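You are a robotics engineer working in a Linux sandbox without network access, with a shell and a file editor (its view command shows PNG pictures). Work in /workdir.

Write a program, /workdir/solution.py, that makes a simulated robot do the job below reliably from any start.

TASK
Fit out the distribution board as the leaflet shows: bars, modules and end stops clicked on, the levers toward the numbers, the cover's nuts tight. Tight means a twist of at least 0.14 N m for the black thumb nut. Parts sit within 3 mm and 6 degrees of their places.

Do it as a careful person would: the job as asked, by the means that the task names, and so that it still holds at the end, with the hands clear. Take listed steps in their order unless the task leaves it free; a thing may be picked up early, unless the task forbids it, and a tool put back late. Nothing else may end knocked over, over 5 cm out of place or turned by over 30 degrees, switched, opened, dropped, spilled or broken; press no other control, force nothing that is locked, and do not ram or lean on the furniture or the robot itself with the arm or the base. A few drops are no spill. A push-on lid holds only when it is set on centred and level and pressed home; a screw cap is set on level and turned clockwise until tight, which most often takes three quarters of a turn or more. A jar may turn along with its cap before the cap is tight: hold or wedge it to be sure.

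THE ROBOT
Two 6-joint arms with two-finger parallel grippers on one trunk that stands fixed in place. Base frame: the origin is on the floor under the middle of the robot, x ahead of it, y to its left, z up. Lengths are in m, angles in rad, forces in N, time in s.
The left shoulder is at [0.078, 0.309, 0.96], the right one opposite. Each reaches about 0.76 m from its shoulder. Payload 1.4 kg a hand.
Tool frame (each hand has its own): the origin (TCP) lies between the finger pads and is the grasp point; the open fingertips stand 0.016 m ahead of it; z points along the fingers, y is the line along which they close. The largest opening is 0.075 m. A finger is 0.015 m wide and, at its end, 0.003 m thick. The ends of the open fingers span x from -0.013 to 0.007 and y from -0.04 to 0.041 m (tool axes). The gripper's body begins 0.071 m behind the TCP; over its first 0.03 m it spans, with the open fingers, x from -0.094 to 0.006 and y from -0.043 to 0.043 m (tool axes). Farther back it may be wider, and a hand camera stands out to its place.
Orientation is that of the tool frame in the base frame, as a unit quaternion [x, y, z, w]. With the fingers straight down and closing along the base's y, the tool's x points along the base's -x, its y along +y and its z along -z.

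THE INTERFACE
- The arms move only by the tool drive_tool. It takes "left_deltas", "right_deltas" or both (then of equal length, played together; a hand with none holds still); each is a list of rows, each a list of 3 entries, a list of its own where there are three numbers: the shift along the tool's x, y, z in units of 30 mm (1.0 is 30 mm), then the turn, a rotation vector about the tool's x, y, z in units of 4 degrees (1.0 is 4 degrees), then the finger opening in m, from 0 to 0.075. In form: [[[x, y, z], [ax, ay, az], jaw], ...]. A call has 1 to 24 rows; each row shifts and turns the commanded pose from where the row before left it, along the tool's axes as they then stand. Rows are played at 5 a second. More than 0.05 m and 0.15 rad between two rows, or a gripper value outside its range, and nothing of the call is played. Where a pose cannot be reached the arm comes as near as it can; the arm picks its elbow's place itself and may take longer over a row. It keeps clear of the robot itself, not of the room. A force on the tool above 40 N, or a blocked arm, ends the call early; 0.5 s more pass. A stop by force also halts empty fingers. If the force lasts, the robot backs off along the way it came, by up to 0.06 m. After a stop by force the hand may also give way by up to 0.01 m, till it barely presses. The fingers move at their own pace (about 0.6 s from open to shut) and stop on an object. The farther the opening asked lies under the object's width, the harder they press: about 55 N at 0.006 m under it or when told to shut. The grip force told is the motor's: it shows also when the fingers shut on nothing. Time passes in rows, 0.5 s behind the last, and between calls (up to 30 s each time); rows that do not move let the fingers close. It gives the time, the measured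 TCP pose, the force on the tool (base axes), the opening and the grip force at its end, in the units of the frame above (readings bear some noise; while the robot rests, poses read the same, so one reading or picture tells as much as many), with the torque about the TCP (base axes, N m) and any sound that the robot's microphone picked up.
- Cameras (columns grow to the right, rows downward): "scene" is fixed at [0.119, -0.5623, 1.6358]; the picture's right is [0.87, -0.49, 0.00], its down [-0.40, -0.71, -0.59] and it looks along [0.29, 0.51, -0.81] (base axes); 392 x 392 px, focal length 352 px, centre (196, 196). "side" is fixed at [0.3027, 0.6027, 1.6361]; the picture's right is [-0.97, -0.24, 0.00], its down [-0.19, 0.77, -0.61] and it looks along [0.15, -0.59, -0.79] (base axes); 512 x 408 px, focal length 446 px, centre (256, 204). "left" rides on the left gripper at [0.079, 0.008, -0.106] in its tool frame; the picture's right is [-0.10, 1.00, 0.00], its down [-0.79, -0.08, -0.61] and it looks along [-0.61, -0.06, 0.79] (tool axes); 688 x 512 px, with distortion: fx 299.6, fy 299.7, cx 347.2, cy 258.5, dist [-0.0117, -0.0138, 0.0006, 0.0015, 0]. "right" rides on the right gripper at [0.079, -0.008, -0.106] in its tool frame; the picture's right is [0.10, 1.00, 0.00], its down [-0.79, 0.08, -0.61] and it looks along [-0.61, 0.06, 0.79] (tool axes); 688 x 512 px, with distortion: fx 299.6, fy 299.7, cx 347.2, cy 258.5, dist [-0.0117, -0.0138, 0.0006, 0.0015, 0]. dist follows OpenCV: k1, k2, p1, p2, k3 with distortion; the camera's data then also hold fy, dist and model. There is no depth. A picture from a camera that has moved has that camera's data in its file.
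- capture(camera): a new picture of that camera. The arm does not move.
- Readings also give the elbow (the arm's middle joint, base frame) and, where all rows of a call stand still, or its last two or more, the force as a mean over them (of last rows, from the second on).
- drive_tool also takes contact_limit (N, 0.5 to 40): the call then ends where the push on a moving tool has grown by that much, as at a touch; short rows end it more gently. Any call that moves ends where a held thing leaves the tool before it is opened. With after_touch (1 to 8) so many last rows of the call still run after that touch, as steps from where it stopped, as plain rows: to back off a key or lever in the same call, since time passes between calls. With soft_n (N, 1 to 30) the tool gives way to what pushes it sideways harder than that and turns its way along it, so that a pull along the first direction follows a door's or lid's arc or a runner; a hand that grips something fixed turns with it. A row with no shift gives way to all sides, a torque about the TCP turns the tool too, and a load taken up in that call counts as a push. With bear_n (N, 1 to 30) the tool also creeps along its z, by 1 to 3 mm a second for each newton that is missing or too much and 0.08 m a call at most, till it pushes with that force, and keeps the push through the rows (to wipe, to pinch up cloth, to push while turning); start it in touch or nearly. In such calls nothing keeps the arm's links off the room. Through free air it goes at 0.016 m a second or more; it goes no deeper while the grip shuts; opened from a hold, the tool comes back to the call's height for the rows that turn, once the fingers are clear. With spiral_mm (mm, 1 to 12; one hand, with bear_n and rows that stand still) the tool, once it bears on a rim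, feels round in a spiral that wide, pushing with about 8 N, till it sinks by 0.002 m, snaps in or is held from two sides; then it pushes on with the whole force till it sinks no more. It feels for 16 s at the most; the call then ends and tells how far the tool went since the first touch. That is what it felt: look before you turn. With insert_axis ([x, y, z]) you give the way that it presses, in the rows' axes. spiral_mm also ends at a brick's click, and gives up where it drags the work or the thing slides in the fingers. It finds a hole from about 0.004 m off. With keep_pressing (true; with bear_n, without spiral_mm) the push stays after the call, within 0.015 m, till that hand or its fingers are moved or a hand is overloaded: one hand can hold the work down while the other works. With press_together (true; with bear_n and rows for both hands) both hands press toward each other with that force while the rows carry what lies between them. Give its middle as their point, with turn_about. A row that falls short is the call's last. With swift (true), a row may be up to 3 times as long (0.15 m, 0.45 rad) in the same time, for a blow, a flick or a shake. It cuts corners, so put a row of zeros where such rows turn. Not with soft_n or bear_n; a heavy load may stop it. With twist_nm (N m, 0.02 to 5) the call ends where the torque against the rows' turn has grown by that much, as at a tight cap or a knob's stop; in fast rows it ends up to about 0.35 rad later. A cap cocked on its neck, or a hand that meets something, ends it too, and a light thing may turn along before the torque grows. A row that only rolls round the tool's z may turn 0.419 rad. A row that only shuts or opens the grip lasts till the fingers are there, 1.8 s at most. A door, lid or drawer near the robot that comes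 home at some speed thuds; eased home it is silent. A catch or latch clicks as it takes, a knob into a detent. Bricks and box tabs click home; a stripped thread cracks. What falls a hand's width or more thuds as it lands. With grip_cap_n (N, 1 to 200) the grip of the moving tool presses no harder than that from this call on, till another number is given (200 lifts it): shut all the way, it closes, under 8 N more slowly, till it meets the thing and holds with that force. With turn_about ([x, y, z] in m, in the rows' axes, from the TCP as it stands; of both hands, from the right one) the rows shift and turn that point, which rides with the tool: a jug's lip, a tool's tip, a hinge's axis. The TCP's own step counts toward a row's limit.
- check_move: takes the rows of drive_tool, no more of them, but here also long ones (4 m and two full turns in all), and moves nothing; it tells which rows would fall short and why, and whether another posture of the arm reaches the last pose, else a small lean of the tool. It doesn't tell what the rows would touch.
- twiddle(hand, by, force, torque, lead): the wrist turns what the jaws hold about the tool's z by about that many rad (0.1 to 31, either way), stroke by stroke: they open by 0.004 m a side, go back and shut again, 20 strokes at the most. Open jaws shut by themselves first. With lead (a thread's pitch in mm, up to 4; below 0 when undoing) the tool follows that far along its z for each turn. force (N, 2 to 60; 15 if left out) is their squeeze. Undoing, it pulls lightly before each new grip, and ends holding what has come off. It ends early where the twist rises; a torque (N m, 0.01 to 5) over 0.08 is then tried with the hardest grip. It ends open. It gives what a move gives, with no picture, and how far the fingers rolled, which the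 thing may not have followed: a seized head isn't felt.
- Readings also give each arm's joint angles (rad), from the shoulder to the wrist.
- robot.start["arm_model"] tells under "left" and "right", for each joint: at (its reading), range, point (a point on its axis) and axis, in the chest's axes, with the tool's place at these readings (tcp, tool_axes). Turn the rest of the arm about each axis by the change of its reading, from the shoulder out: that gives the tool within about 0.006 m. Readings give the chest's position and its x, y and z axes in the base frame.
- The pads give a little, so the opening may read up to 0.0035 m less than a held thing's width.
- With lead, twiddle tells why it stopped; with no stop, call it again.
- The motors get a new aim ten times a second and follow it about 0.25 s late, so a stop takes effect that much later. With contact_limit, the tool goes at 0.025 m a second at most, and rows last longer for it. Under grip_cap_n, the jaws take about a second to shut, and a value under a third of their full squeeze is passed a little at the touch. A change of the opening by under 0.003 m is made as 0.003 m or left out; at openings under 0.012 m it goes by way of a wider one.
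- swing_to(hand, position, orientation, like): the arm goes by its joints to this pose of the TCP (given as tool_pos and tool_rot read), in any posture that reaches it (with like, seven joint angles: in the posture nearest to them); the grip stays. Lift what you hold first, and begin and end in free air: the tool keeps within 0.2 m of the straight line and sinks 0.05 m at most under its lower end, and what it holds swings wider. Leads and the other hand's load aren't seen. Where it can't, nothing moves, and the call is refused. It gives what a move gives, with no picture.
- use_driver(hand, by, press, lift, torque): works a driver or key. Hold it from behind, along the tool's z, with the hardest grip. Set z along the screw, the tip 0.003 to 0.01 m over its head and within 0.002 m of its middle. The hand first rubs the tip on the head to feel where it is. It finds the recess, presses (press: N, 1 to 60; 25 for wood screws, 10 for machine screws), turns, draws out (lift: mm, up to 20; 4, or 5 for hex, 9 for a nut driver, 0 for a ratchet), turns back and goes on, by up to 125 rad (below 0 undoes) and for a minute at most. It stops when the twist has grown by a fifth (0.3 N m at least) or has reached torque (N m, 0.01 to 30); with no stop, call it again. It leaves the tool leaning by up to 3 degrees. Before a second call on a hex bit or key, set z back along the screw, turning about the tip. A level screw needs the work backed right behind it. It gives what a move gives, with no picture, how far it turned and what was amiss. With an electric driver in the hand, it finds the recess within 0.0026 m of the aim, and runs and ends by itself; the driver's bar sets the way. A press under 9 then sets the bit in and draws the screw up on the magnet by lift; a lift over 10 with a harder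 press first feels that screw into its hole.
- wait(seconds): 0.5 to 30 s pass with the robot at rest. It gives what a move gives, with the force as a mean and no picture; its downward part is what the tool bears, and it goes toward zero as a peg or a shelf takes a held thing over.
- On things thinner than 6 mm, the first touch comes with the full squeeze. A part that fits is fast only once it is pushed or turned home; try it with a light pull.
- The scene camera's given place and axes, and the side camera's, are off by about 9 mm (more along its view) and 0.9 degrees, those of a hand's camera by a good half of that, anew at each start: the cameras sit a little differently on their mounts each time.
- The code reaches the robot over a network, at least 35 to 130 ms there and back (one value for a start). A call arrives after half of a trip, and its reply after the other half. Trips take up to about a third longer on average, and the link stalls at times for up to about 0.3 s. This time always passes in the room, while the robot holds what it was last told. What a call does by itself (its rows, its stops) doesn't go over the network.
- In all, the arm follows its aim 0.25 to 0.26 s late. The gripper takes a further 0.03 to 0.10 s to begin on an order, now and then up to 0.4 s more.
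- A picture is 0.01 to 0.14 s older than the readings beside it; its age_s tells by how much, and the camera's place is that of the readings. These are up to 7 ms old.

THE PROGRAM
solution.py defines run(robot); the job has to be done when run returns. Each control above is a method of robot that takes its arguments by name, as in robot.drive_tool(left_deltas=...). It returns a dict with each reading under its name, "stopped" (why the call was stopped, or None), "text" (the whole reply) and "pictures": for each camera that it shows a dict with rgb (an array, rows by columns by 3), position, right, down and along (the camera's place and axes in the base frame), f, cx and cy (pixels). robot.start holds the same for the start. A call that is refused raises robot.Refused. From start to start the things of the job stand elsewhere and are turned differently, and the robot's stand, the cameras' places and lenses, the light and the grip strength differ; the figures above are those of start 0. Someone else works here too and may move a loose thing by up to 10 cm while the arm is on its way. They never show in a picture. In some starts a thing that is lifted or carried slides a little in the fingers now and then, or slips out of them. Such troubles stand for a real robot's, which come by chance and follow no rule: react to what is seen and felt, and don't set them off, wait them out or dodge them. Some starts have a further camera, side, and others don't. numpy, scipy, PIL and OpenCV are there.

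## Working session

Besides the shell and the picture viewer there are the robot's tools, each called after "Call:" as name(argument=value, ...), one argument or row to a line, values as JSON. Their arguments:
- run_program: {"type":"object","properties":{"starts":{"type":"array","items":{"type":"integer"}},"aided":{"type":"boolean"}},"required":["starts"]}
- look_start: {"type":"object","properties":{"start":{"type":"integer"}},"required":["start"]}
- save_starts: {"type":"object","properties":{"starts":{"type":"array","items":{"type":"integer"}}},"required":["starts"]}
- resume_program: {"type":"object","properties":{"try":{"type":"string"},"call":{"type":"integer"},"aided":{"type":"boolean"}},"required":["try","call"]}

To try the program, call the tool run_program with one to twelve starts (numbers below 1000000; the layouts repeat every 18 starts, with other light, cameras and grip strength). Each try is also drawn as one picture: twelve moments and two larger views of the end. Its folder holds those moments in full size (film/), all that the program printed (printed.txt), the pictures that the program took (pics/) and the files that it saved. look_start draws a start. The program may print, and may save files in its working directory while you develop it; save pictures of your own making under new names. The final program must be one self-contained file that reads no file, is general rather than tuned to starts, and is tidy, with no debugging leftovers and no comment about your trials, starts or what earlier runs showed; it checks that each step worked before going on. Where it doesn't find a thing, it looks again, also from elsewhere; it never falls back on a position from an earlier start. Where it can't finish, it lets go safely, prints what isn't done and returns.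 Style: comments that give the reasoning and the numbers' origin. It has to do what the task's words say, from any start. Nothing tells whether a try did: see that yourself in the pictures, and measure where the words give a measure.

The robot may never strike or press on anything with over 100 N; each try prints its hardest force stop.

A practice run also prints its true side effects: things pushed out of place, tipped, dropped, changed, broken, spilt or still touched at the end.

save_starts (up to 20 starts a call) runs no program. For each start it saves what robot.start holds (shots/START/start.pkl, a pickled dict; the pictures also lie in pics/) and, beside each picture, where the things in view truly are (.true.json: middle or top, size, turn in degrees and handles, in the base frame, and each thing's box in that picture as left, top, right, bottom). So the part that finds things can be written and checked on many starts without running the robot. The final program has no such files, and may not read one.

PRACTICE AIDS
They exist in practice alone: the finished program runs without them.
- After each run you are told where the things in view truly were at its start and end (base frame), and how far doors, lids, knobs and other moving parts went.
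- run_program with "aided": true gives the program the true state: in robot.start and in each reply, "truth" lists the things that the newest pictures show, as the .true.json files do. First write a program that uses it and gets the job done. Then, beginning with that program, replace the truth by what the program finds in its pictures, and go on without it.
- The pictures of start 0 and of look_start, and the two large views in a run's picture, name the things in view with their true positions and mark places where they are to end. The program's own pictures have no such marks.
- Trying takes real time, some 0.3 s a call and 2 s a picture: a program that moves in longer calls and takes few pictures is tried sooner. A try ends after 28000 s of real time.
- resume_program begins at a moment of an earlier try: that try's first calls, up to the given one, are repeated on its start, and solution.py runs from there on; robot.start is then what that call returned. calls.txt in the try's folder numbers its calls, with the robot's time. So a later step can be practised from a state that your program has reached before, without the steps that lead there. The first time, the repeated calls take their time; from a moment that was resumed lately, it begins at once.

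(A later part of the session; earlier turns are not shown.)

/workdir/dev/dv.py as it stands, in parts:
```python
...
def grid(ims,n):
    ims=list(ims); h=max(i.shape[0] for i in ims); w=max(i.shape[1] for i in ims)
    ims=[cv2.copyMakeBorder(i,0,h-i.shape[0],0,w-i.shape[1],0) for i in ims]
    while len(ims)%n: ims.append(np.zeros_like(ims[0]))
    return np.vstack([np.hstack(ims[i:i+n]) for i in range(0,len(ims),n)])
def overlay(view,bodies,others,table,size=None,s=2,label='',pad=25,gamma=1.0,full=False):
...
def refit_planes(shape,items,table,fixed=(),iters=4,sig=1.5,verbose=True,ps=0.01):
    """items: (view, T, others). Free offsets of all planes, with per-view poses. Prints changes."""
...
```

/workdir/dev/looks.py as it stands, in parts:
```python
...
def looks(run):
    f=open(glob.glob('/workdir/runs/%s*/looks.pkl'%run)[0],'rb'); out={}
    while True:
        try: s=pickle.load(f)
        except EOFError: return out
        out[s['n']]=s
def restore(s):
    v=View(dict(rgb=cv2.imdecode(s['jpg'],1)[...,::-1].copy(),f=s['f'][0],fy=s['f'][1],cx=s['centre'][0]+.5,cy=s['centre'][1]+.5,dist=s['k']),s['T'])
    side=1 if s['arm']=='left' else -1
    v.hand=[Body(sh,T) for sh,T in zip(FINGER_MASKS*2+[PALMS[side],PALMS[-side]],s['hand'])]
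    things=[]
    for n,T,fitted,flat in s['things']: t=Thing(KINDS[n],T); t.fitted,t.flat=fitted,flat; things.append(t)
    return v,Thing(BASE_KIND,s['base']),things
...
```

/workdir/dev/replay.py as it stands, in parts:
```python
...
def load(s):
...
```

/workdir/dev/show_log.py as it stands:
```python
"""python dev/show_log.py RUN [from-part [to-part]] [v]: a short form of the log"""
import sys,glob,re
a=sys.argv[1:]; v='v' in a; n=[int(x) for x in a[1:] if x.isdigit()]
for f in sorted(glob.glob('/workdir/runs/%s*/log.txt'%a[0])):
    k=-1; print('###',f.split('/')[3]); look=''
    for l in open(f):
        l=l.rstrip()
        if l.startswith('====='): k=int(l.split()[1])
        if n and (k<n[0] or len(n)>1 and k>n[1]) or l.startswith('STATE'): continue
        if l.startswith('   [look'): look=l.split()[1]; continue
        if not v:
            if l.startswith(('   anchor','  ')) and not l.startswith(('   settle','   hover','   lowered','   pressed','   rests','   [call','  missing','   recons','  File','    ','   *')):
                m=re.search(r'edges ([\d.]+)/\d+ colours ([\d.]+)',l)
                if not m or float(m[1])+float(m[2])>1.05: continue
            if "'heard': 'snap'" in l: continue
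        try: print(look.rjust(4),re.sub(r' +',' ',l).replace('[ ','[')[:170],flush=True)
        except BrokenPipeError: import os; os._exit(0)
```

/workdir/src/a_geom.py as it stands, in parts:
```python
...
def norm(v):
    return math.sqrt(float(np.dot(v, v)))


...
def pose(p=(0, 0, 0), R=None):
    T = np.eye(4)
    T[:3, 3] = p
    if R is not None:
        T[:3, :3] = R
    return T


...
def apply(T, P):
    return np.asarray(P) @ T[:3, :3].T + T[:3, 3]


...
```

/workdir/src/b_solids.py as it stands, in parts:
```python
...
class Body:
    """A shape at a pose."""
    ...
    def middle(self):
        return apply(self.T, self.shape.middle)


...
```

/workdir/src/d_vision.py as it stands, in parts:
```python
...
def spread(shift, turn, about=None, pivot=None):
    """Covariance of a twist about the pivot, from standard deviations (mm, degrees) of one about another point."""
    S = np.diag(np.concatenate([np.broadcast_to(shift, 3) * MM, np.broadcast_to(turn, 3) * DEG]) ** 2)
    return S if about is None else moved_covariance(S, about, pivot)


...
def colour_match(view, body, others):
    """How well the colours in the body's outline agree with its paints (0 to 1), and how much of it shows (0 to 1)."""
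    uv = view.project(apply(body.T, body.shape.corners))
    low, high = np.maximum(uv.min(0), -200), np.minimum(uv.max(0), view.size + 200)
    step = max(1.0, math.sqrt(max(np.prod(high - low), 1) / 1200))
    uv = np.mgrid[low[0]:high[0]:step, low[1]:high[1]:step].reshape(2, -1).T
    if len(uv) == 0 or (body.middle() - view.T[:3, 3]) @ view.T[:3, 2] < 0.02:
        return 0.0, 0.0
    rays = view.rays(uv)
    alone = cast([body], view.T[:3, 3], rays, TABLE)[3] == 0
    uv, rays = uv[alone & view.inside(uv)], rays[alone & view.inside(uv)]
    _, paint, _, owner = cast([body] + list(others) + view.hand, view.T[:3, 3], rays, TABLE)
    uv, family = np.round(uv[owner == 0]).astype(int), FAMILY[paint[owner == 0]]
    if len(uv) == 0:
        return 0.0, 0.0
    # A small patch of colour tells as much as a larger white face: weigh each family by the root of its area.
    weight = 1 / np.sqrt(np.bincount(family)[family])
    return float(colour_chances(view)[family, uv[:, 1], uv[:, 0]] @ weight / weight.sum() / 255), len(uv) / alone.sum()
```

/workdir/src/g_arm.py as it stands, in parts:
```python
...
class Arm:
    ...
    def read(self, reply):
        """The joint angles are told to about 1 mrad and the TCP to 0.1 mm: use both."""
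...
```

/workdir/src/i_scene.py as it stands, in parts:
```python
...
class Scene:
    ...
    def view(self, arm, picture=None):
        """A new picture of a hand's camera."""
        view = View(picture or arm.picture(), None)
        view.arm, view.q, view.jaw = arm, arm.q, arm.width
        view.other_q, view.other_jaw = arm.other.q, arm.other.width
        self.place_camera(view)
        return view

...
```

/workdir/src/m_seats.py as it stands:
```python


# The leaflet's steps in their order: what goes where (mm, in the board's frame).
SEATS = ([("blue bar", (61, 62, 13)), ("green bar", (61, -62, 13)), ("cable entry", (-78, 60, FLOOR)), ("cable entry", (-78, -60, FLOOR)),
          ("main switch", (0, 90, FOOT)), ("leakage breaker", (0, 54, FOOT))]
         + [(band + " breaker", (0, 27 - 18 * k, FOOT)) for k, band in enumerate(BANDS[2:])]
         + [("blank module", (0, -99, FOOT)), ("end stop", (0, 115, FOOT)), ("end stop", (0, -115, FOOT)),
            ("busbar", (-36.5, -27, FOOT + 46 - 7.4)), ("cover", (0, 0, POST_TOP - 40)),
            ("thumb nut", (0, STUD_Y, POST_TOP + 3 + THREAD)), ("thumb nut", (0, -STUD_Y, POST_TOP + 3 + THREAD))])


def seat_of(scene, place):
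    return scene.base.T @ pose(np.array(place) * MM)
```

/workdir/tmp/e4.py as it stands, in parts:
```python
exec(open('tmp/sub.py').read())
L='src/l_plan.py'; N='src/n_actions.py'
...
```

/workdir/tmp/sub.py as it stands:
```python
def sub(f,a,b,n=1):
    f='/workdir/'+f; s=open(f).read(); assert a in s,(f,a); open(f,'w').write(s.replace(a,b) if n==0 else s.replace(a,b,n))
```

```bash
cd /workdir; for s in 2 6 9 17; do python dev/show_log.py 038_start$s | cut -c1-170 | head -24; done; python dev/show_log.py 038_start8 | cut -c1-150 | head -60
```

```text
### 038_start2
     SURVEY
      missing []
     ===== 0 blue bar
     PLAN busbar piR2/12~-10 seR0/12 piL0/20 ofL47/20 taR44/6 fiR10/6 6.2 t=28 call 29 cpu 47
  31  settle 3 [0.781 -0.071 0.917] miss 1.3 room 0.14 [-5.2 -3. -2.4]
  36 blue bar: the jaws have missed the busbar
  36 blue bar: there is no way to bring the busbar to its seat
  36 blue bar: there is no way to bring the busbar to its seat
  36 blue bar: there is no way to bring the busbar to its seat
  36 blue bar: there is no way to bring the busbar to its seat
  36 blue bar: there is no way to bring the busbar to its seat
  36 blue bar: there is no way to bring the busbar to its seat
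  36 blue bar: there is no way to bring the busbar to its seat
  36 blue bar: there is no way to bring the busbar to its seat
  36 GAVE UP blue bar
  36 wall 304 cpu 99
### 038_start6
     SURVEY
      missing []
     ===== 0 blue bar
     PLAN busbar piL2/12 seL0/12 piL0/20 ofL47/20 taR44/6 fiR10/6 4.0 t=29 call 29 cpu 52
  31  settle 3 [0.126 1.523 -2.497] miss 1.7 room 0.49 [3. -2.4 2.1]
  42 blue bar: there is no way to bring the busbar to its seat
  42 blue bar: there is no way to bring the busbar to its seat
  42 blue bar: there is no way to bring the busbar to its seat
  42 blue bar: there is no way to bring the busbar to its seat
  42 blue bar: there is no way to bring the busbar to its seat
  42 blue bar: there is no way to bring the busbar to its seat
  42 blue bar: there is no way to bring the busbar to its seat
  42 blue bar: there is no way to bring the busbar to its seat
  42 blue bar: there is no way to bring the busbar to its seat
  42 GAVE UP blue bar
  42 wall 262 cpu 75
### 038_start9
      reconsidered leakage breaker leakage breaker 1.5322560783114172
     SURVEY
      missing []
     ===== 0 blue bar
     PLAN busbar piR3/12!~10 seR0/12 piL0/20 ofL47/20 taR44/6 fiR10/6 5.4 t=27 call 29 cpu 49
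  31  settle 3 [-0.821 -0.713 -1.581] miss 1.2 room 0.22 [16.4 6.7 -1.1]
  40 blue bar: there is no way to bring the busbar to its seat
  40 blue bar: there is no way to bring the busbar to its seat
  40 blue bar: there is no way to bring the busbar to its seat
  40 blue bar: there is no way to bring the busbar to its seat
  40 blue bar: there is no way to bring the busbar to its seat
  40 blue bar: there is no way to bring the busbar to its seat
  40 blue bar: there is no way to bring the busbar to its seat
  40 blue bar: there is no way to bring the busbar to its seat
  40 blue bar: there is no way to bring the busbar to its seat
  40 GAVE UP blue bar
  40 wall 276 cpu 72
### 038_start17
     SURVEY
      missing []
     ===== 0 blue bar
     blue bar: there is no way to bring the busbar to its seat
     blue bar: there is no way to bring the busbar to its seat
     blue bar: there is no way to bring the busbar to its seat
     blue bar: there is no way to bring the busbar to its seat
     blue bar: there is no way to bring the busbar to its seat
     blue bar: there is no way to bring the busbar to its seat
     blue bar: there is no way to bring the busbar to its seat
     blue bar: there is no way to bring the busbar to its seat
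     blue bar: there is no way to bring the busbar to its seat
     GAVE UP blue bar
     wall 236 cpu 107
### 038_start8
     SURVEY
      missing []
     ===== 0 blue bar
     PLAN busbar piL17/18 seL0/18 piL0/20 ofL47/20 taR44/6 fiR10/6 3.9 t=29 call 29 cpu 55
  40 PLAN busbar seL2/18 piL0/20 ofL47/20 taR44/6 fiR10/6 2.8 t=72 call 40 cpu 58
  46 PLAN blue bar piR20/21 ofR52/21 taL58/12 fiL30/12 2.3 t=83 call 46 cpu 62
  58 PLAN blue bar ofR52/21 taL58/12 fiL30/12 2.1 t=103 call 58 cpu 66
  64  settle 3 [1.589 -0.692 2.898] miss 3.4 room 0.63 [1.8 -0.8 -0.4]
  73 PLAN blue bar fiL32/12 0.6 t=128 call 73 cpu 69
  78  settle 4 [-0.317 -1.273 0.882] miss 1.3 room 0.59 [-11.5 4.2 0.2]
  78  hover off [-0.3 -1.3 9.9] turn [-0.3 -0.3 -0.1] F [-11.5 4.2 0.2] w 11.8 [0.321 0.339 0.743]
  78  lowered off [0.7 -1.8 9.1] turn [-0.3 -0.1 0.1] F [1.4 -0.2 5.4] w 11.8 [0.321 0.339 0.743]
  78  pressed off [-0.1 -0.6 9.4] turn [0.1 0.2 0. ] F [-13. 3.7 0.6] w 11.8 [0.321 0.339 0.743] False
  78  hover off [-0.5 -0.2 9.5] turn [-0.2 0.1 -0.1] F [-9.5 2.6 1.5] w 11.8 [0.321 0.339 0.743]
  78  lowered off [-0.3 -0.7 9.2] turn [-0.6 0.1 -0. ] F [7.3 -3.1 5.9] w 11.8 [0.321 0.339 0.743]
  78  pressed off [-1. -0.8 9.4] turn [-0.4 -0.1 -0.1] F [1.2 -0.3 1.5] w 11.8 [0.321 0.339 0.743] False
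  90  hover off [-0.7 -0.2 9.3] turn [0. 0.2 -0.1] F [-17.4 4.6 1.5] w 11.8 [0.321 0.339 0.743]
  90  lowered off [-0.1 -1.9 8.5] turn [-0.2 0.1 0.4] F [8.4 -2.9 7.6] w 11.8 [0.321 0.339 0.743]
  90  pressed off [-0.5 -2.1 9. ] turn [-0.1 0.1 0.4] F [-6.1 2. 3.5] w 11.8 [0.321 0.339 0.743] False
  90  hover off [0.7 -0.1 9.9] turn [-0.4 -0.2 0.1] F [7.2 -2.7 2.5] w 11.8 [0.321 0.339 0.743]
  90  lowered off [0.7 -1. 8.9] turn [-0.4 0. 0.1] F [6.4 -1.1 6.3] w 11.8 [0.321 0.339 0.743]
  90  pressed off [-0.9 -2.3 8.9] turn [-0.4 0. -0. ] F [-15.5 4.5 1.7] w 11.8 [0.321 0.339 0.743] False
 101  settle 4 [1.443 -1.231 0.911] miss 1.9 room 0.66 [8.3 -3.1 1.4]
 101  hover off [0.6 -1.4 9.9] turn [-0. 0.2 -0.3] F [8.3 -3.1 1.4] w 11.8 [0.321 0.339 0.743]
 101  lowered off [0. -1.7 7.9] turn [-0.4 -0.3 -0.1] F [-6.4 1.9 6.8] w 11.8 [0.321 0.339 0.743]
 101  pressed off [-0.3 -1.9 8.7] turn [-0.3 -0.3 -0.1] F [-6.8 1.9 2.8] w 11.8 [0.321 0.339 0.743] False
 101  hover off [0.1 -0.3 9.2] turn [-0. 0. -0.2] F [-11.1 3.1 0.3] w 11.8 [0.321 0.339 0.743]
 101  lowered off [0.5 -2.8 8.3] turn [-0.3 -0.4 -0.2] F [-4.6 2. 5.6] w 11.8 [0.321 0.339 0.743]
 101  pressed off [1.4 -0.8 8.4] turn [-0.1 -0.4 -0. ] F [-15.1 5.3 1.4] w 11.8 [0.321 0.339 0.743] False
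 112  settle 4 [1.957 -0.986 0.737] miss 2.2 room 0.64 [1.3 -2.6 2.3]
 112  hover off [1.7 0.1 9.7] turn [-0.2 -0.2 -0.2] F [1.3 -2.6 2.3] w 11.8 [0.321 0.339 0.743]
 112  lowered off [1.3 -1.3 8.8] turn [-0.4 -0.5 -0.1] F [7.6 -3.3 6.3] w 11.8 [0.321 0.339 0.743]
 112  pressed off [1.2 -0.3 9.5] turn [-0.3 -0.6 -0.1] F [-4.2 0.6 0.5] w 11.8 [0.321 0.339 0.743] False
 112  hover off [0. -0.9 9.8] turn [-0.1 0. -0.1] F [2.3 -0.4 1.8] w 11.8 [0.321 0.339 0.743]
 112  lowered off [0.2 -2.2 8.2] turn [-0.3 -0.3 -0.1] F [-0.7 1.1 6. ] w 11.8 [0.321 0.339 0.743]
 112  pressed off [0.5 -2.2 9.5] turn [-0.2 -0.2 0. ] F [7.4 -3.2 2.9] w 11.8 [0.321 0.339 0.743] False
 125  hover off [1.1 -0.2 9.1] turn [0. -0. -0.] F [-9. 2.1 -0.3] w 11.8 [0.321 0.339 0.743]
 125  lowered off [1.4 -0.6 8. ] turn [-0.1 -0.1 -0. ] F [4.4 -1.4 6. ] w 11.8 [0.321 0.339 0.743]
 125  pressed off [1.5 -0.9 9. ] turn [-0.1 0. 0.1] F [9.6 -3.1 3.4] w 11.8 [0.321 0.339 0.743] False
 125  settle 4 [2.277 -1.317 0.334] miss 2.6 room 0.68 [8.1 -3. 0.5]
 125  hover off [1. -0.8 9.3] turn [-0.2 -0. -0.3] F [8.1 -3. 0.5] w 11.8 [0.321 0.339 0.743]
 125  lowered off [0.8 -0.9 8. ] turn [-0.3 -0.3 -0.1] F [2.2 -0.3 5.1] w 11.8 [0.321 0.339 0.743]
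 125  pressed off [1.5 -1. 9.2] turn [-0.2 -0.3 -0. ] F [12.3 -3.9 3.2] w 11.8 [0.321 0.339 0.743] False
 138  hover off [1.1 -1.3 9.5] turn [-0.1 -0.4 -0.1] F [5.8 -2.6 0.3] w 11.8 [0.321 0.339 0.743]
 138  lowered off [-0.7 -0.6 7.8] turn [-0. 0.2 -0. ] F [-5.9 2.7 5.3] w 11.8 [0.321 0.339 0.743]
 138  pressed off [-0.4 0. 8.7] turn [0.1 0.2 -0. ] F [6. -1.9 2.1] w 11.8 [0.321 0.339 0.743] False
 138  settle 4 [-0.39 -0.877 -0.044] miss 1.0 room 0.66 [2.9 -1.7 1.4]
 138  hover off [0.1 0.5 9. ] turn [-0. 0.2 -0.1] F [2.9 -1.7 1.4] w 11.8 [0.321 0.339 0.743]
 138  lowered off [-0.2 0.4 7.9] turn [-0.2 -0.1 -0.1] F [-2.9 0.4 6.5] w 11.8 [0.321 0.339 0.743]
 138  pressed off [-0.5 0. 8.6] turn [-0.2 -0.3 -0.2] F [0.8 0. 2. ] w 11.8 [0.321 0.339 0.743] False
 138 blue bar: the blue bar does not go in
 138 PLAN blue bar fiL33/12 0.7 t=223 call 149 cpu 72
 155  settle 4 [-1.646 1.184 0.423] miss 2.0 room 0.68 [-4.4 2.4 0.5]
 155  hover off [-1.7 1.2 9.4] turn [-0. -0.2 0.2] F [-4.4 2.4 0.5] w 11.8 [0.321 0.339 0.743]
 155  lowered off [0.4 -0.1 8.4] turn [-0.2 -0.2 0.4] F [1.8 -0.7 5.2] w 11.8 [0.321 0.339 0.743]
 155  pressed off [0. 0.5 8.5] turn [0. 0.1 0.4] F [-14.6 4.2 1.9] w 11.8 [0.321 0.339 0.743] False
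 155  hover off [-0.5 0.6 9.7] turn [0. 0.1 0.2] F [-5.1 1.4 0. ] w 11.8 [0.321 0.339 0.743]
 155  lowered off [1.1 -0.6 8.7] turn [-0.2 -0.2 0.2] F [4.3 -1.7 5.8] w 11.8 [0.321 0.339 0.743]
 155  pressed off [-0.2 -1.3 8.9] turn [-0.1 -0.1 0. ] F [-16.2 4.7 2.4] w 11.8 [0.321 0.339 0.743] False
```

```bash
cd /workdir; python dev/show_log.py 038_start8 v | grep -n "held\|look\|closed\|slid" | sed -n 1,40p | cut -c1-170; python dev/looks.py 038_start8 73 78 90 101 z; grep -n "bar\"" backup/src_02/m_seats.py backup/src_02/n_actions.py; grep -n "FLOOR, RAIL\|rod(61\|(53, 69" backup/src_02/c_models.py; python dev/show_log.py 031_start0 0 1 | cut -c1-140 | head -30
```

```text
30:  36  closed 16.8 on 17.6 miss [0.357 0.463 -0.172]
32:  36  held busbar edges 0.69/0 colours 0.72 shown 1.00 [-0.9 -0.1 0.3][-0.2 1.6 0.2] wide 0.68 [-1. -0.1 0.5][-0.3 2.3 0.1]
35:  40  held busbar edges 0.79/0 colours 0.82 shown 1.00 [-0.6 0. -0.2][-0.1 -0.4 0.2] wide 0.80 [-0.7 0. -0.1][-0.1 -0.3 0.2]
43:  51  closed 21.3 on 21.0 miss [1.29 0.241 0.875]
45:  51  held blue bar edges 0.74/0 colours 0.89 shown 1.00 [0.4 -0.2 -1.3][-0.2 1. 0. ] wide 0.75 [0.4 -0.2 -1.4][-0.6 0.9 0.2]
48:  58  held blue bar edges 0.84/0 colours 0.85 shown 1.00 [0.2 -0.2 -1.1][-0.3 0.6 0.1] wide 0.86 [0.5 -0.1 -1.6][-1.5 0.4 0.4]
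54:  64  closed 11.8 on 12.0 miss [-1.87 -0.249 0.264]
56:  64  held blue bar edges 0.54/0 colours 0.62 shown 0.99 [0.5 0.2 0.4][-0.1 1.2 -0.1] wide 0.54 [0.8 0.2 -0. ][-0.7 1.5 0.2]
59:  73  held blue bar edges 0.65/0 colours 0.68 shown 0.99 [-0. 0.1 1.1][-0.3 1.1 -0.6] wide 0.66 [0.3 0.1 0.7][-0. 0.6 -0.8]
61:  75  held blue bar edges 0.63/0 colours 0.65 shown 0.99 [0.3 0.1 0.6][-0.5 1.3 -0.5] wide 0.65 [-0.1 0.1 1.1][-0.8 1. -0.4]
70:  78  held blue bar edges 0.65/0 colours 0.64 shown 0.99 [0.3 0.1 0.7][-0.4 1.6 -0.5] wide 0.65 [0.4 0.1 0.7][-0.5 1.6 -0.5]
78:  90  held blue bar edges 0.64/0 colours 0.66 shown 0.99 [-0.1 0.1 1.3][-0.2 1.8 -0.6] wide 0.63 [0.2 0.1 1. ][-0.1 1.5 -0.8]
87: 101  held blue bar edges 0.66/0 colours 0.64 shown 0.99 [0.2 0.1 0.8][-0.4 2. -0.4] wide 0.67 [-0.1 0.1 1.4][-0.4 1.7 -0.5]
96: 112  held blue bar edges 0.64/0 colours 0.64 shown 0.99 [-0. 0.1 1.2][-0.3 2.2 -0.4] wide 0.64 [-0.2 0. 2.8][0.3 3.2 -0.7]
105: 125  held blue bar edges 0.65/0 colours 0.64 shown 0.99 [-0.1 0.1 1.3][-0.2 2.4 -0.5] wide 0.64 [-0.4 0. 2.9][0.3 3.3 -0.7]
116: 138  held blue bar edges 0.64/0 colours 0.68 shown 0.99 [0.2 0.1 0.7][-0.1 3. -0.4] wide 0.65 [-0.2 0.2 1.2][-0.1 3.1 -0.4]
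118: 151  held blue bar edges 0.64/0 colours 0.67 shown 0.98 [0.3 0.1 0.8][-0.2 2.7 -0.3] wide 0.64 [0.3 0.2 0.8][-0.3 2.7 -0.3]
127: 155  held blue bar edges 0.64/0 colours 0.67 shown 0.98 [-0.1 0.1 1.4][-0.1 2.6 -0.5] wide 0.64 [0.1 0.1 2.2][0.3 3.7 -0.6]
136: 166  held blue bar edges 0.61/0 colours 0.66 shown 0.98 [0.7 0.1 1.1][-0.1 4.1 -0.3] wide 0.62 [-0.3 0. 2.7][0.6 3.6 -0.7]
145: 177  held blue bar edges 0.59/0 colours 0.65 shown 0.98 [0.2 0.1 0.9][-0.2 3.9 -0.3] wide 0.58 [-0.1 0.1 1.3][0.1 3.8 -0.5]
169: 192  look(scene, arm)
171: 192  File "/workdir/src/n_actions.py", line 12, in look
backup/src_02/m_seats.py:4:SEATS = ([("blue bar", (61, 62, 13)), ("green bar", (61, -62, 13)), ("cable entry", (-78, 60, 3.5)), ("cable entry", (-78, -60, 3.5)),
backup/src_02/m_seats.py:8:            ("busbar", (-36.5, -27, FOOT + 46 - 7.4)), ("cover", (0, 0, WALL_TOP)),
backup/src_02/n_actions.py:179:    if thing.kind.name.endswith(" bar"):
22:                   box((53, 69), (s * 15, s * 109), (3, 12.4), "plastic"),
24:                   rod(61, s * 24, 2.2, (12.4, 17.5), "plastic", 8), rod(61, s * 100, 2.2, (12.4, 17.5), "plastic", 8)]
### 031_start0
     ===== 0 blue bar
     PLAN blue bar piL10/21 ofL66/21 taR52/12 fiR40/12 3.4 t=31 call 29 cpu 42
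  33  settle 3 [0.171 0.735 1.597] miss 1.3 room 0.61 [-2.7 0.5 0.6]
  40 PLAN blue bar ofL66/21 taR52/12 fiR40/12 3.2 t=72 call 40 cpu 46
  53 PLAN blue bar fiR41/12 1.4 t=98 call 53 cpu 49
  55  settle 3 [-2.977 -1.069 -4.524] miss 3.4 room 0.69 [8. 3.8 -0.3]
  60  settle 5 [1.221 0.378 2.07 ] miss 1.4 room 0.73 [6.3 3.5 0.7]
  60  hover off [1.9 0.4 10.5] turn [0.3 -0.6 -0.1] F [6.3 3.5 0.7] w 11.8
  60  lowered off [0.3 0.4 5.7] turn [0.2 -0.4 -0.1] F [-9.7 -5.4 3.9] w 11.8
  60  pressed off [-0.9 0.1 1.4] turn [0.3 -0.1 -0.3] F [11.3 5.6 0.8] w 11.8 True
  70  rests [0.24 -1.116 3.688] [-0.813 3.822 0.025]
  70 ===== 1 green bar
  70 PLAN green bar piR20/21 ofR23/21 taL54/12 seL40/12 piR20/12 fiR20/12 3.1 t=119 call 70 cpu 54
  79 PLAN green bar ofR22/21 taL54/12 seL40/12 piR20/12 fiR20/12 2.9 t=136 call 79 cpu 59
  91 PLAN green bar seL40/12 piR20/12 fiR20/12 1.6 t=157 call 91 cpu 64
  97 PLAN green bar piR20/12 fiR20/12 0.4 t=170 call 97 cpu 68
 103  settle 3 [1.473 -0.405 0.194] miss 1.5 room 0.56 [3.6 3. -1.4]
 109 PLAN green bar fiR21/12 0.5 t=191 call 109 cpu 71
 112  settle 3 [3.14 -0.293 1.152] miss 3.2 room 0.52 [-12.5 -3.6 -2.1]
 117  hover off [-0.3 -0.3 7.9] turn [0.3 -0.4 0.1] F [-2.4 -1.2 -1.9] w 12.0
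 117  lowered off [-1.9 -0.8 6.8] turn [0.1 0.1 0. ] F [9.9 2.7 6.1] w 12.0
 117  pressed off [-1.3 0.4 8. ] turn [0.3 -0.1 -0.1] F [-11.9 -3.6 1.4] w 12.0 False
 126  hover off [0.4 -0.1 7.2] turn [0.2 -0.3 0.1] F [12.7 4.2 -0.8] w 12.0
 126  lowered off [0.8 1.5 2. ] turn [0.1 -0.2 -0.2] F [1.1 0.4 5.1] w 12.0
 126  pressed off [0.2 2.6 1. ] turn [0. -0.2 -0.3] F [0.2 0.3 2.3] w 12.2 True
 135  rests [0.325 1.584 2.787] [0.361 -2.142 0.142]
```

View /workdir/tmp/a.png

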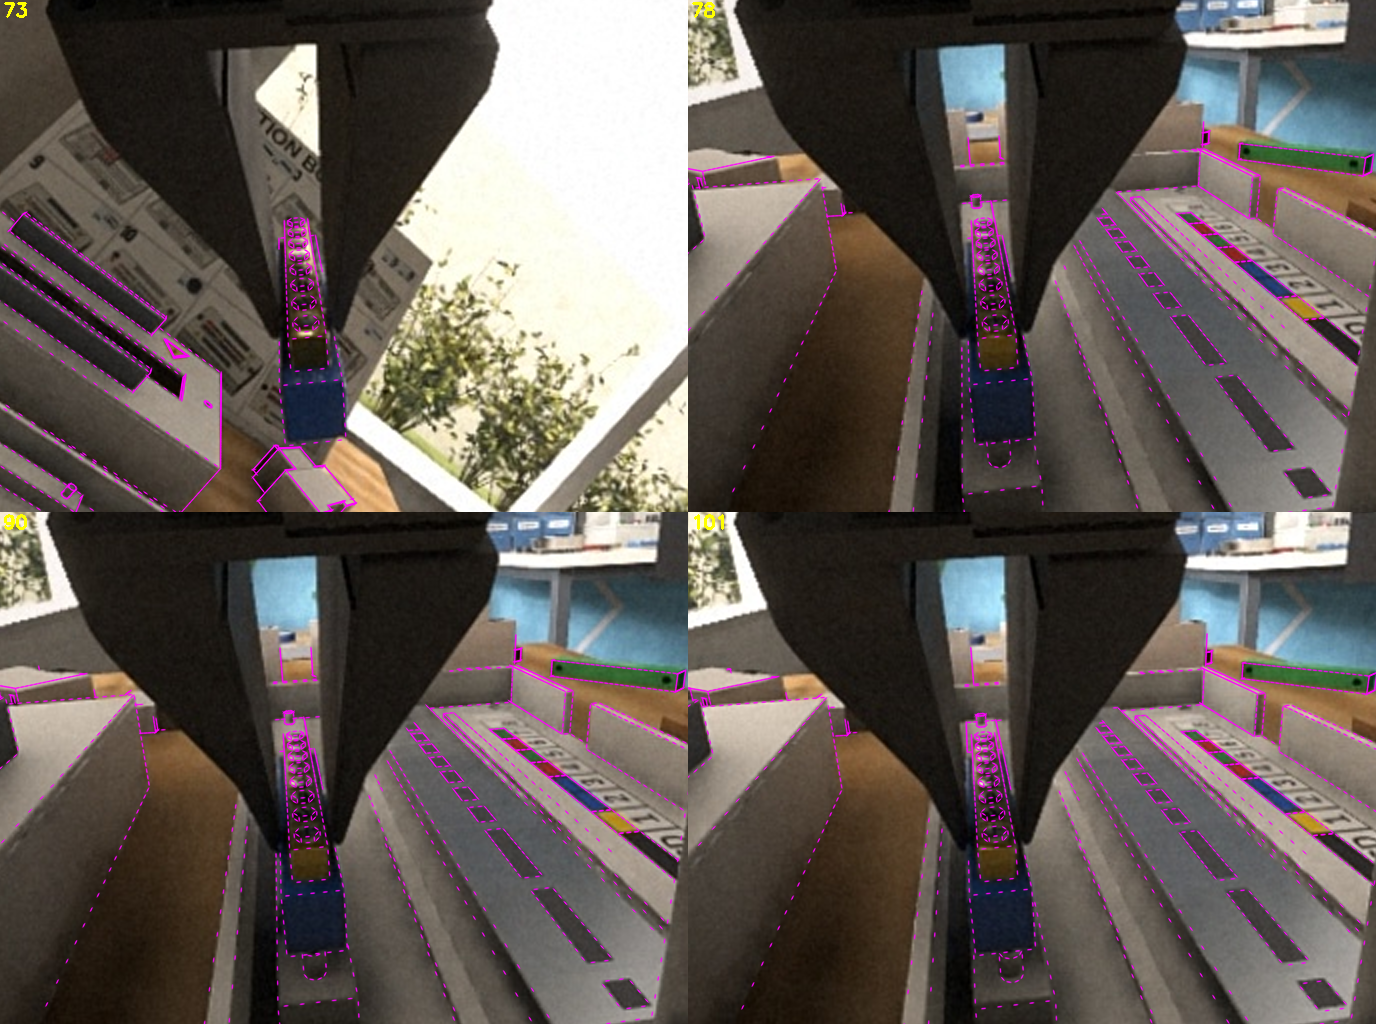

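```bash
cd /workdir; cat > tmp/bar1.py <<'EOF'
__name__='x'; exec(open('dev/looks.py').read())
L=looks('031_start0'); items={'blue bar':[],'green bar':[]}
for n,s in L.items():
    if n<135: continue
    v,base,things=restore(s)
    others=[t for t in things if 'bar' not in t.kind.name or t.kind.name=='busbar']
    bars=[t for t in things if t.kind.name in items]
    for _ in range(2):
        f=fit(v,[base],things,TABLE,base.T[:3,3],spread(3,1),True); m=inv(f.move); v.T=m@v.T; v.hand=[Body(b.shape,m@b.T) for b in v.hand]
    sd=np.sqrt(np.diag(f.covariance))[:3]/MM
    if f.score<.75 or sd.max()>0.5: continue
    for b in bars:
        b.T=base.T@pose(np.array((61,62 if 'blue' in b.kind.name else -62,13))*MM)
        c,shown=colour_match(v,b,[base]+others); d=norm(b.middle()-v.T[:3,3])
        if shown>.6 and d<.22:
            g=fit(v,[b],[base]+others,TABLE,b.middle(),spread(2,1))
            cam=apply(inv(b.T),v.T[:3,3])/MM
            items[b.kind.name].append((v,b.T,[base]+others)); 
            if len(items[b.kind.name])<14: print(n,b.kind.name,'cam',cam.round(0),'%.2f'%g.score,(base.T[:3,:3].T@g.twist[:3]/MM).round(1),(g.twist[3:]/DEG).round(1))
for k,it in items.items():
    print(k,len(it)); refit_planes(KINDS[k].shape,it[::max(1,len(it)//20)],TABLE,ps=0.0002)
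it=items['blue bar']+items['green bar']
cv2.imwrite('tmp/a.png',grid([overlay(v,[Body(KINDS['blue bar'].shape,T)],o,TABLE,size=(660,400),pad=12) for v,T,o in it[::max(1,len(it)//6)][:6]],2))
EOF
python tmp/bar1.py 2>&1 | cut -c1-150
```

```text
135 green bar cam [   2. -119.  128.] 0.61 [-0.1 -1.9  3.3] [-0.3  1.1 -0.1]
148 blue bar cam [-132.   93.  145.] 0.64 [-0.9  0.8  2.2] [ 0.1  1.  -0.2]
150 blue bar cam [-134.   95.  130.] 0.66 [-0.4  0.1  1.4] [ 0.   1.  -0.2]
167 blue bar cam [-133.   96.  127.] 0.64 [-0.8  0.4  1.7] [ 0.1  1.1 -0.1]
176 blue bar cam [-131.   97.  144.] 0.66 [-1.   0.8  2.3] [ 0.3  1.1 -0.1]
Traceback (most recent call last):
  File "/workdir/tmp/bar1.py", line 14, in <module>
    c,shown=colour_match(v,b,[base]+others); d=norm(b.middle()-v.T[:3,3])
            ~~~~~~~~~~~~^^^^^^^^^^^^^^^^^^^
  File "/workdir/src/d_vision.py", line 294, in colour_match
    uv = np.mgrid[low[0]:high[0]:step, low[1]:high[1]:step].reshape(2, -1).T
         ~~~~~~~~^^^^^^^^^^^^^^^^^^^^^^^^^^^^^^^^^^^^^^^^^^
ValueError: negative dimensions are not allowed
```

View /workdir/tmp/a.png

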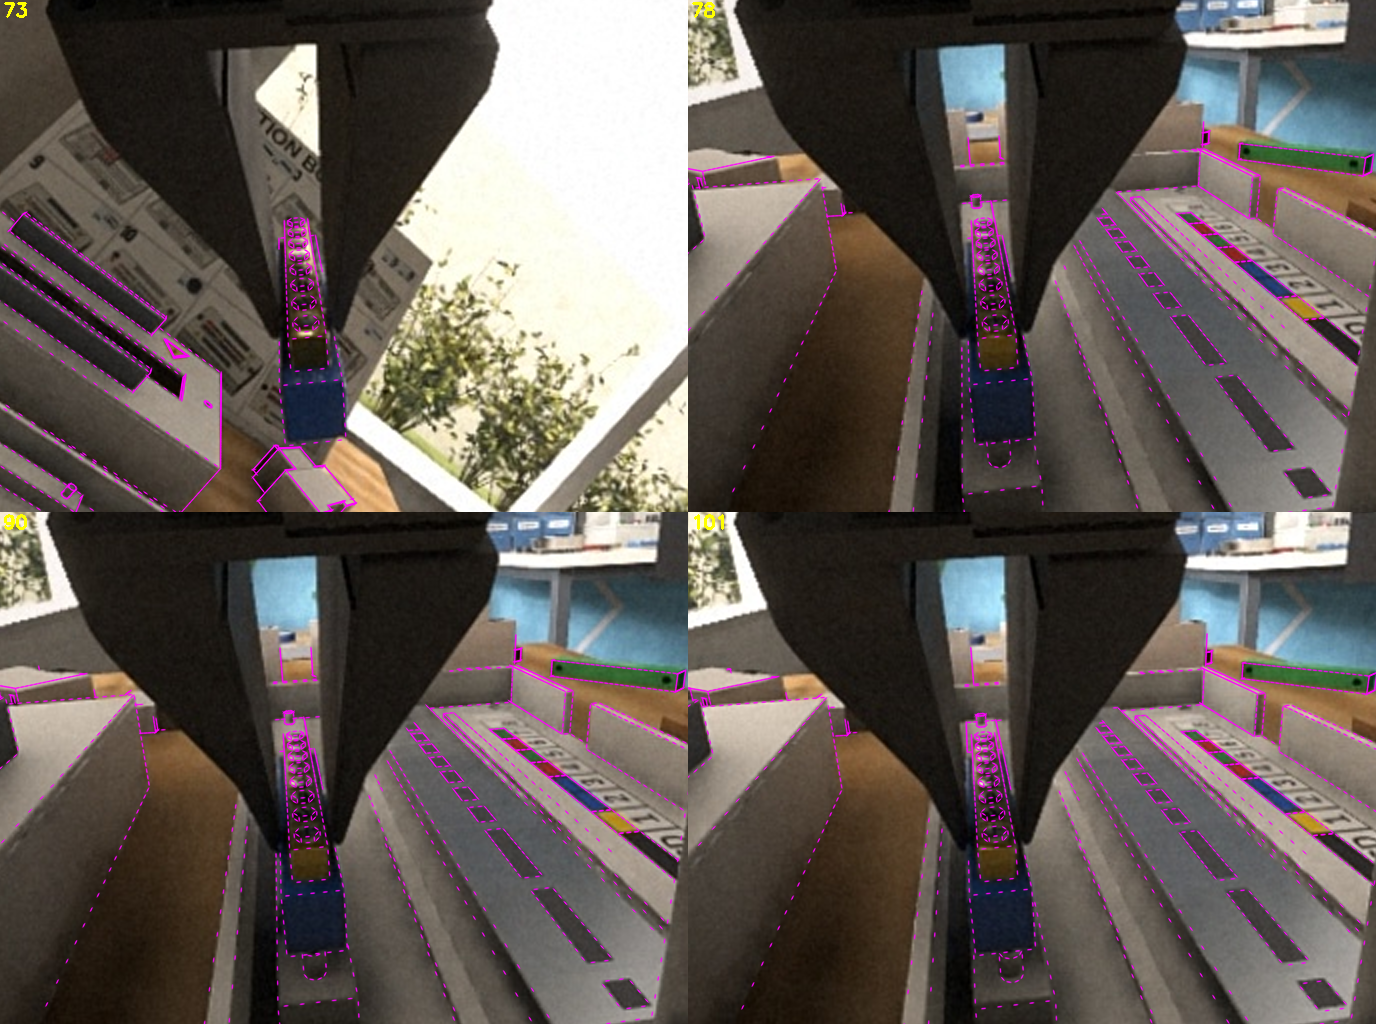

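```bash
cd /workdir; python - <<'EOF'
exec(open('tmp/sub.py').read())
sub('src/d_vision.py','low, high = np.maximum(uv.min(0), -200), np.minimum(uv.max(0), view.size + 200)','low, high = np.clip([uv.min(0), uv.max(0)], -200, view.size + 200)')
EOF
python tmp/bar1.py 2>&1 | cut -c1-150
```

```text
135 green bar cam [   2. -119.  128.] 0.61 [-0.1 -1.9  3.3] [-0.3  1.1 -0.1]
148 blue bar cam [-132.   93.  145.] 0.64 [-0.9  0.8  2.2] [ 0.1  1.  -0.2]
150 blue bar cam [-134.   95.  130.] 0.66 [-0.4  0.1  1.4] [ 0.   1.  -0.2]
167 blue bar cam [-133.   96.  127.] 0.64 [-0.8  0.4  1.7] [ 0.1  1.1 -0.1]
176 blue bar cam [-131.   97.  144.] 0.66 [-1.   0.8  2.3] [ 0.3  1.1 -0.1]
194 green bar cam [-132. -119.  124.] 0.56 [-1.4 -1.1  2.5] [ 0.  -1.5 -0.1]
208 green bar cam [-135. -117.  124.] 0.56 [-0.1 -0.3  1.3] [ 0.4 -0.4  0.1]
297 blue bar cam [ -49. -150.   48.] 0.50 [ 0.3 -1.   1.1] [-0.5 -0.1 -0.6]
306 blue bar cam [ -49. -150.   47.] 0.51 [1.  0.4 0.5] [-0.4  0.1 -0.8]
348 blue bar cam [ -54. -180.   98.] 0.42 [0.4 0.6 0.3] [-0.1  0.1 -0.2]
447 green bar cam [ -53. -129.   98.] 0.47 [ 0.1 -0.6  1. ] [-0.4  0.2 -0.4]
506 green bar cam [ -53. -139.  142.] 0.43 [-0.5 -0.5  2.7] [-0.1  0.2  0.8]
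596 green bar cam [ -55. -158.  141.] 0.47 [0.2 0.4 0.3] [-0.3  0.5 -0.1]
617 green bar cam [-64. -58. 206.] 0.49 [-0.3 -0.5  2.5] [ 0.1  0.6 -0.1]
712 blue bar cam [-54. 191.  66.] 0.57 [-0.   1.7  1.5] [ 0.4  0.1 -0. ]
778 green bar cam [-69. -21. 172.] 0.51 [-0.6 -0.2  2.7] [-0.1 -0.7 -0.2]
804 green bar cam [-70. -22. 171.] 0.55 [-0.5 -0.2  2.3] [ 1.  -0.2  0.2]
829 green bar cam [-69. -22. 169.] 0.53 [-0.5 -0.3  2.3] [ 0.7  0.1 -0. ]
852 green bar cam [-65. -25. 172.] 0.54 [ 0.  -0.3  2.8] [-0.4 -0.3  0.7]
877 green bar cam [-67. -38. 173.] 0.51 [-0.3 -0.5  2.4] [ 0.3 -0.3 -0.3]
886 green bar cam [-67. -39. 175.] 0.54 [-0.4 -0.3  2.6] [ 0.7 -0.3 -0.1]
blue bar 8
 0 blue     x   -5.9     6.3  y  -44.8    44.9  z    1.0    14.5 
 1 brass    x   -3.3     4.0  y  -39.9    40.0  z   14.9    22.7 
 2 steel    x  -20.3    20.1  y  -37.3   -32.7  z   21.6    22.1 
 3 steel    x    9.7    15.1  y  -27.5   -23.1  z   21.7    21.9 
 4 steel    x  -10.4    -5.2  y  -18.6   -13.0  z   21.6    21.8 
 5 steel    x   -4.8     4.8  y   -8.5    -2.7  z   21.3    22.1 
 6 steel    x    0.7    -1.2  y    2.0     7.4  z   20.8    22.2 
 7 steel    x  -10.7    -5.9  y   12.0    17.2  z   22.1    22.1 
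 8 steel    x  -15.1   -11.2  y   22.2    27.0  z   21.6    22.8 
 9 steel    x   15.3   -16.1  y   32.0    37.3  z   21.4    21.7 
green bar 89
 0 green    x   -5.9     5.9  y  -44.8    44.9  z   -0.5    14.6 
 1 brass    x   -3.7     3.4  y  -39.7    40.4  z   19.2    21.4 
 2 steel    x  -19.5    20.5  y  -37.2   -32.1  z   22.2    22.3 
 3 steel    x   10.3    15.6  y  -27.3   -22.2  z   22.6    22.8 
 4 steel    x   -9.5    -5.8  y  -17.2   -12.0  z   22.4    22.5 
 5 steel    x   -4.2     5.3  y   -7.0    -1.8  z   22.2    22.2 
 6 steel    x    0.9     0.3  y    3.1     8.4  z   22.1    22.1 
 7 steel    x   -9.8    -4.7  y   13.1    18.2  z   22.4    22.5 
 8 steel    x  -14.8    -9.7  y   23.2    28.4  z   22.3    22.4 
 9 steel    x   15.6   -14.8  y   33.1    38.3  z   22.5    22.6 
```

View /workdir/tmp/a.png

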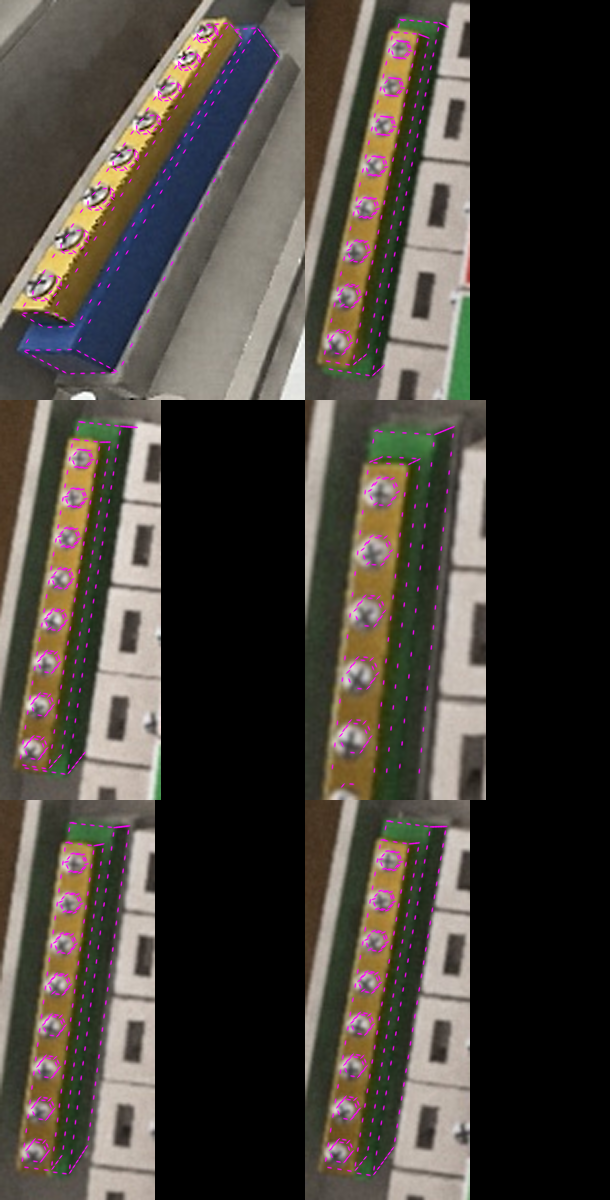

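```bash
cd /workdir; cat > tmp/bar2.py <<'EOF'
__name__='x'; exec(open('dev/looks.py').read())
L=looks('031_start0'); V=[]
for n,s in L.items():
    if n<70: continue
    v,base,things=restore(s)
    for _ in range(2):
        f=fit(v,[base],things,TABLE,base.T[:3,3],spread(3,1),True); m=inv(f.move); v.T=m@v.T; v.hand=[Body(b.shape,m@b.T) for b in v.hand]
    sd=np.sqrt(np.diag(f.covariance))[:3]/MM
    if f.score>.72 and sd.max()<0.6: V.append((n,v.T,[b.T for b in v.hand]))
pickle.dump(V,open('tmp/anch031.pkl','wb')); print(len(V),[n for n,_,_ in V])
EOF
python tmp/bar2.py | cut -c1-900; cat > tmp/bar3.py <<'EOF'
__name__='x'; exec(open('dev/looks.py').read())
L=looks('031_start0'); items={}; bi=[]
for n,T,H in pickle.load(open('tmp/anch031.pkl','rb')):
    if n>730: continue
    v,base,things=restore(L[n]); v.T=T; v.hand=[Body(b.shape,h) for b,h in zip(v.hand,H)]
    for t in things:
        if t.fitted:
            p=min([p for nm,p in SEATS if nm==t.kind.name],key=lambda p:norm(apply(base.T,np.array(p)*MM)-t.T[:3,3]))
            t.T=base.T@pose(np.array(p)*MM)
    if n<150: bi.append((v,base.T,things))
    for t in things:
        if t.fitted:
            o=[base]+[x for x in things if x is not t]; c,shown=colour_match(v,t,o)
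            if shown>.5 and norm(t.middle()-v.T[:3,3])<.21: items.setdefault(t.kind.name,[]).append((v,t.T,o))
for k in sys.argv[1:]:
    it=items[k]; print(k,len(it)); it=it[::max(1,len(it)//20)]; refit_planes(KINDS[k].shape,it,TABLE,ps=0.0003)
    print('   free fit',np.round([np.r_[T[:3,:3].T@fit(v,[Body(KINDS[k].shape,T)],o,TABLE,apply(T,KINDS[k].shape.middle),spread(2,1)).twist[:3]/MM] for v,T,o in it],1).mean(0))
EOF
python tmp/bar3.py 'blue bar' 'green bar' 'cable entry' 'main switch' 'leakage breaker' 'yellow breaker' 'red breaker' 'blank module' 'end stop' 2>&1 | grep -v "steel" | cut -c1-110
```

```text
193 [70, 72, 81, 91, 112, 117, 126, 135, 148, 150, 167, 176, 179, 181, 183, 191, 194, 199, 208, 238, 243, 253, 283, 288, 297, 306, 316, 319, 345, 348, 358, 367, 372, 382, 393, 397, 405, 407, 417, 422, 432, 442, 447, 454, 457, 459, 464, 482, 487, 496, 506, 533, 547, 554, 569, 587, 596, 610, 617, 649, 677, 679, 681, 683, 707, 712, 720, 778, 804, 829, 847, 852, 859, 868, 877, 886, 895, 904, 913, 922, 931, 940, 949, 958, 969, 971, 976, 985, 994, 1003, 1012, 1020, 1029, 1038, 1047, 1056, 1065, 1074, 1083, 1092, 1101, 1110, 1119, 1130, 1135, 1144, 1153, 1162, 1171, 1180, 1189, 1198, 1207, 1216, 1225, 1234, 1245, 1250, 1262, 1271, 1280, 1289, 1298, 1307, 1316, 1325, 1334, 1343, 1352, 1361, 1372, 1377, 1386, 1395, 1404, 1413, 1422, 1431, 1440, 1449, 1458, 1467, 1476, 1492, 1510, 1519, 1528, 1537, 1546, 1555, 1563, 1566, 1571, 1574, 1579, 1588, 1597, 1606, 1615, 1624, 1633, 1642, 1651, 1660, 1669
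blue bar 9
 0 blue     x   -6.1     6.1  y  -44.7    45.0  z    1.2    14.4 
 1 brass    x   -3.6     4.0  y  -39.8    40.0  z   15.1    22.8 
   free fit [-0.089  0.422  1.567]
green bar 11
 0 green    x   -6.1     5.8  y  -44.6    44.7? z    1.1    14.0 
 1 brass    x   -3.8     3.8  y  -39.4    39.8  z   14.7    21.6 
   free fit [-0.036 -0.6    1.791]
cable entry 17
 0 black    x   -7.0    -2.6  y  -15.8    15.4  z   -0.0?   21.3 
 1 black    x    2.1     6.2  y  -15.5    15.5  z    0.4    21.2 
 2 black    x   -2.6?    1.3? y  -12.4    12.4  z   -0.0?   21.7 
   free fit [-1.006  0.518 -0.476]
main switch 6
 0 plastic  x  -42.6    42.6  y  -17.8?   17.7? z    4.8?   45.8 
 1 plastic  x  -22.6    22.3  y  -18.1?   17.5? z   47.5?   69.6 
 2 plastic  x  -42.7   -17.9  y  -17.8?   17.7? z    0.2?    5.0?
 3 plastic  x   17.8    43.6  y  -17.8?   18.6? z   -0.9?    5.0?
 4 red      x  -18.9   -11.5  y  -16.1?   15.6? z   70.4    75.7 
 5 red      x    8.0    21.3  y  -17.2    16.2  z   70.0    70.0 
 6 slot     x  -13.5    -3.2  y  -15.2    14.7  z   70.0    70.0 
 7 black    x   34.7    38.4  y  -13.7    -5.0  z   46.0    46.0 
 8 black    x   34.7    38.4  y    4.5    13.3  z   46.0    46.0 
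 9 black    x  -38.8   -34.9  y  -13.7    -4.9  z   46.0    46.0 
10 black    x  -38.7   -34.9  y    4.5    13.3  z   46.0    46.0 
   free fit [0.033 0.067 0.383]
Traceback (most recent call last):
  File "/workdir/tmp/bar3.py", line 16, in <module>
    it=items[k]; print(k,len(it)); it=it[::max(1,len(it)//20)]; refit_planes(KINDS[k].shape,it,TABLE,ps=0.0003
       ~~~~~^^^
KeyError: 'leakage breaker'
```

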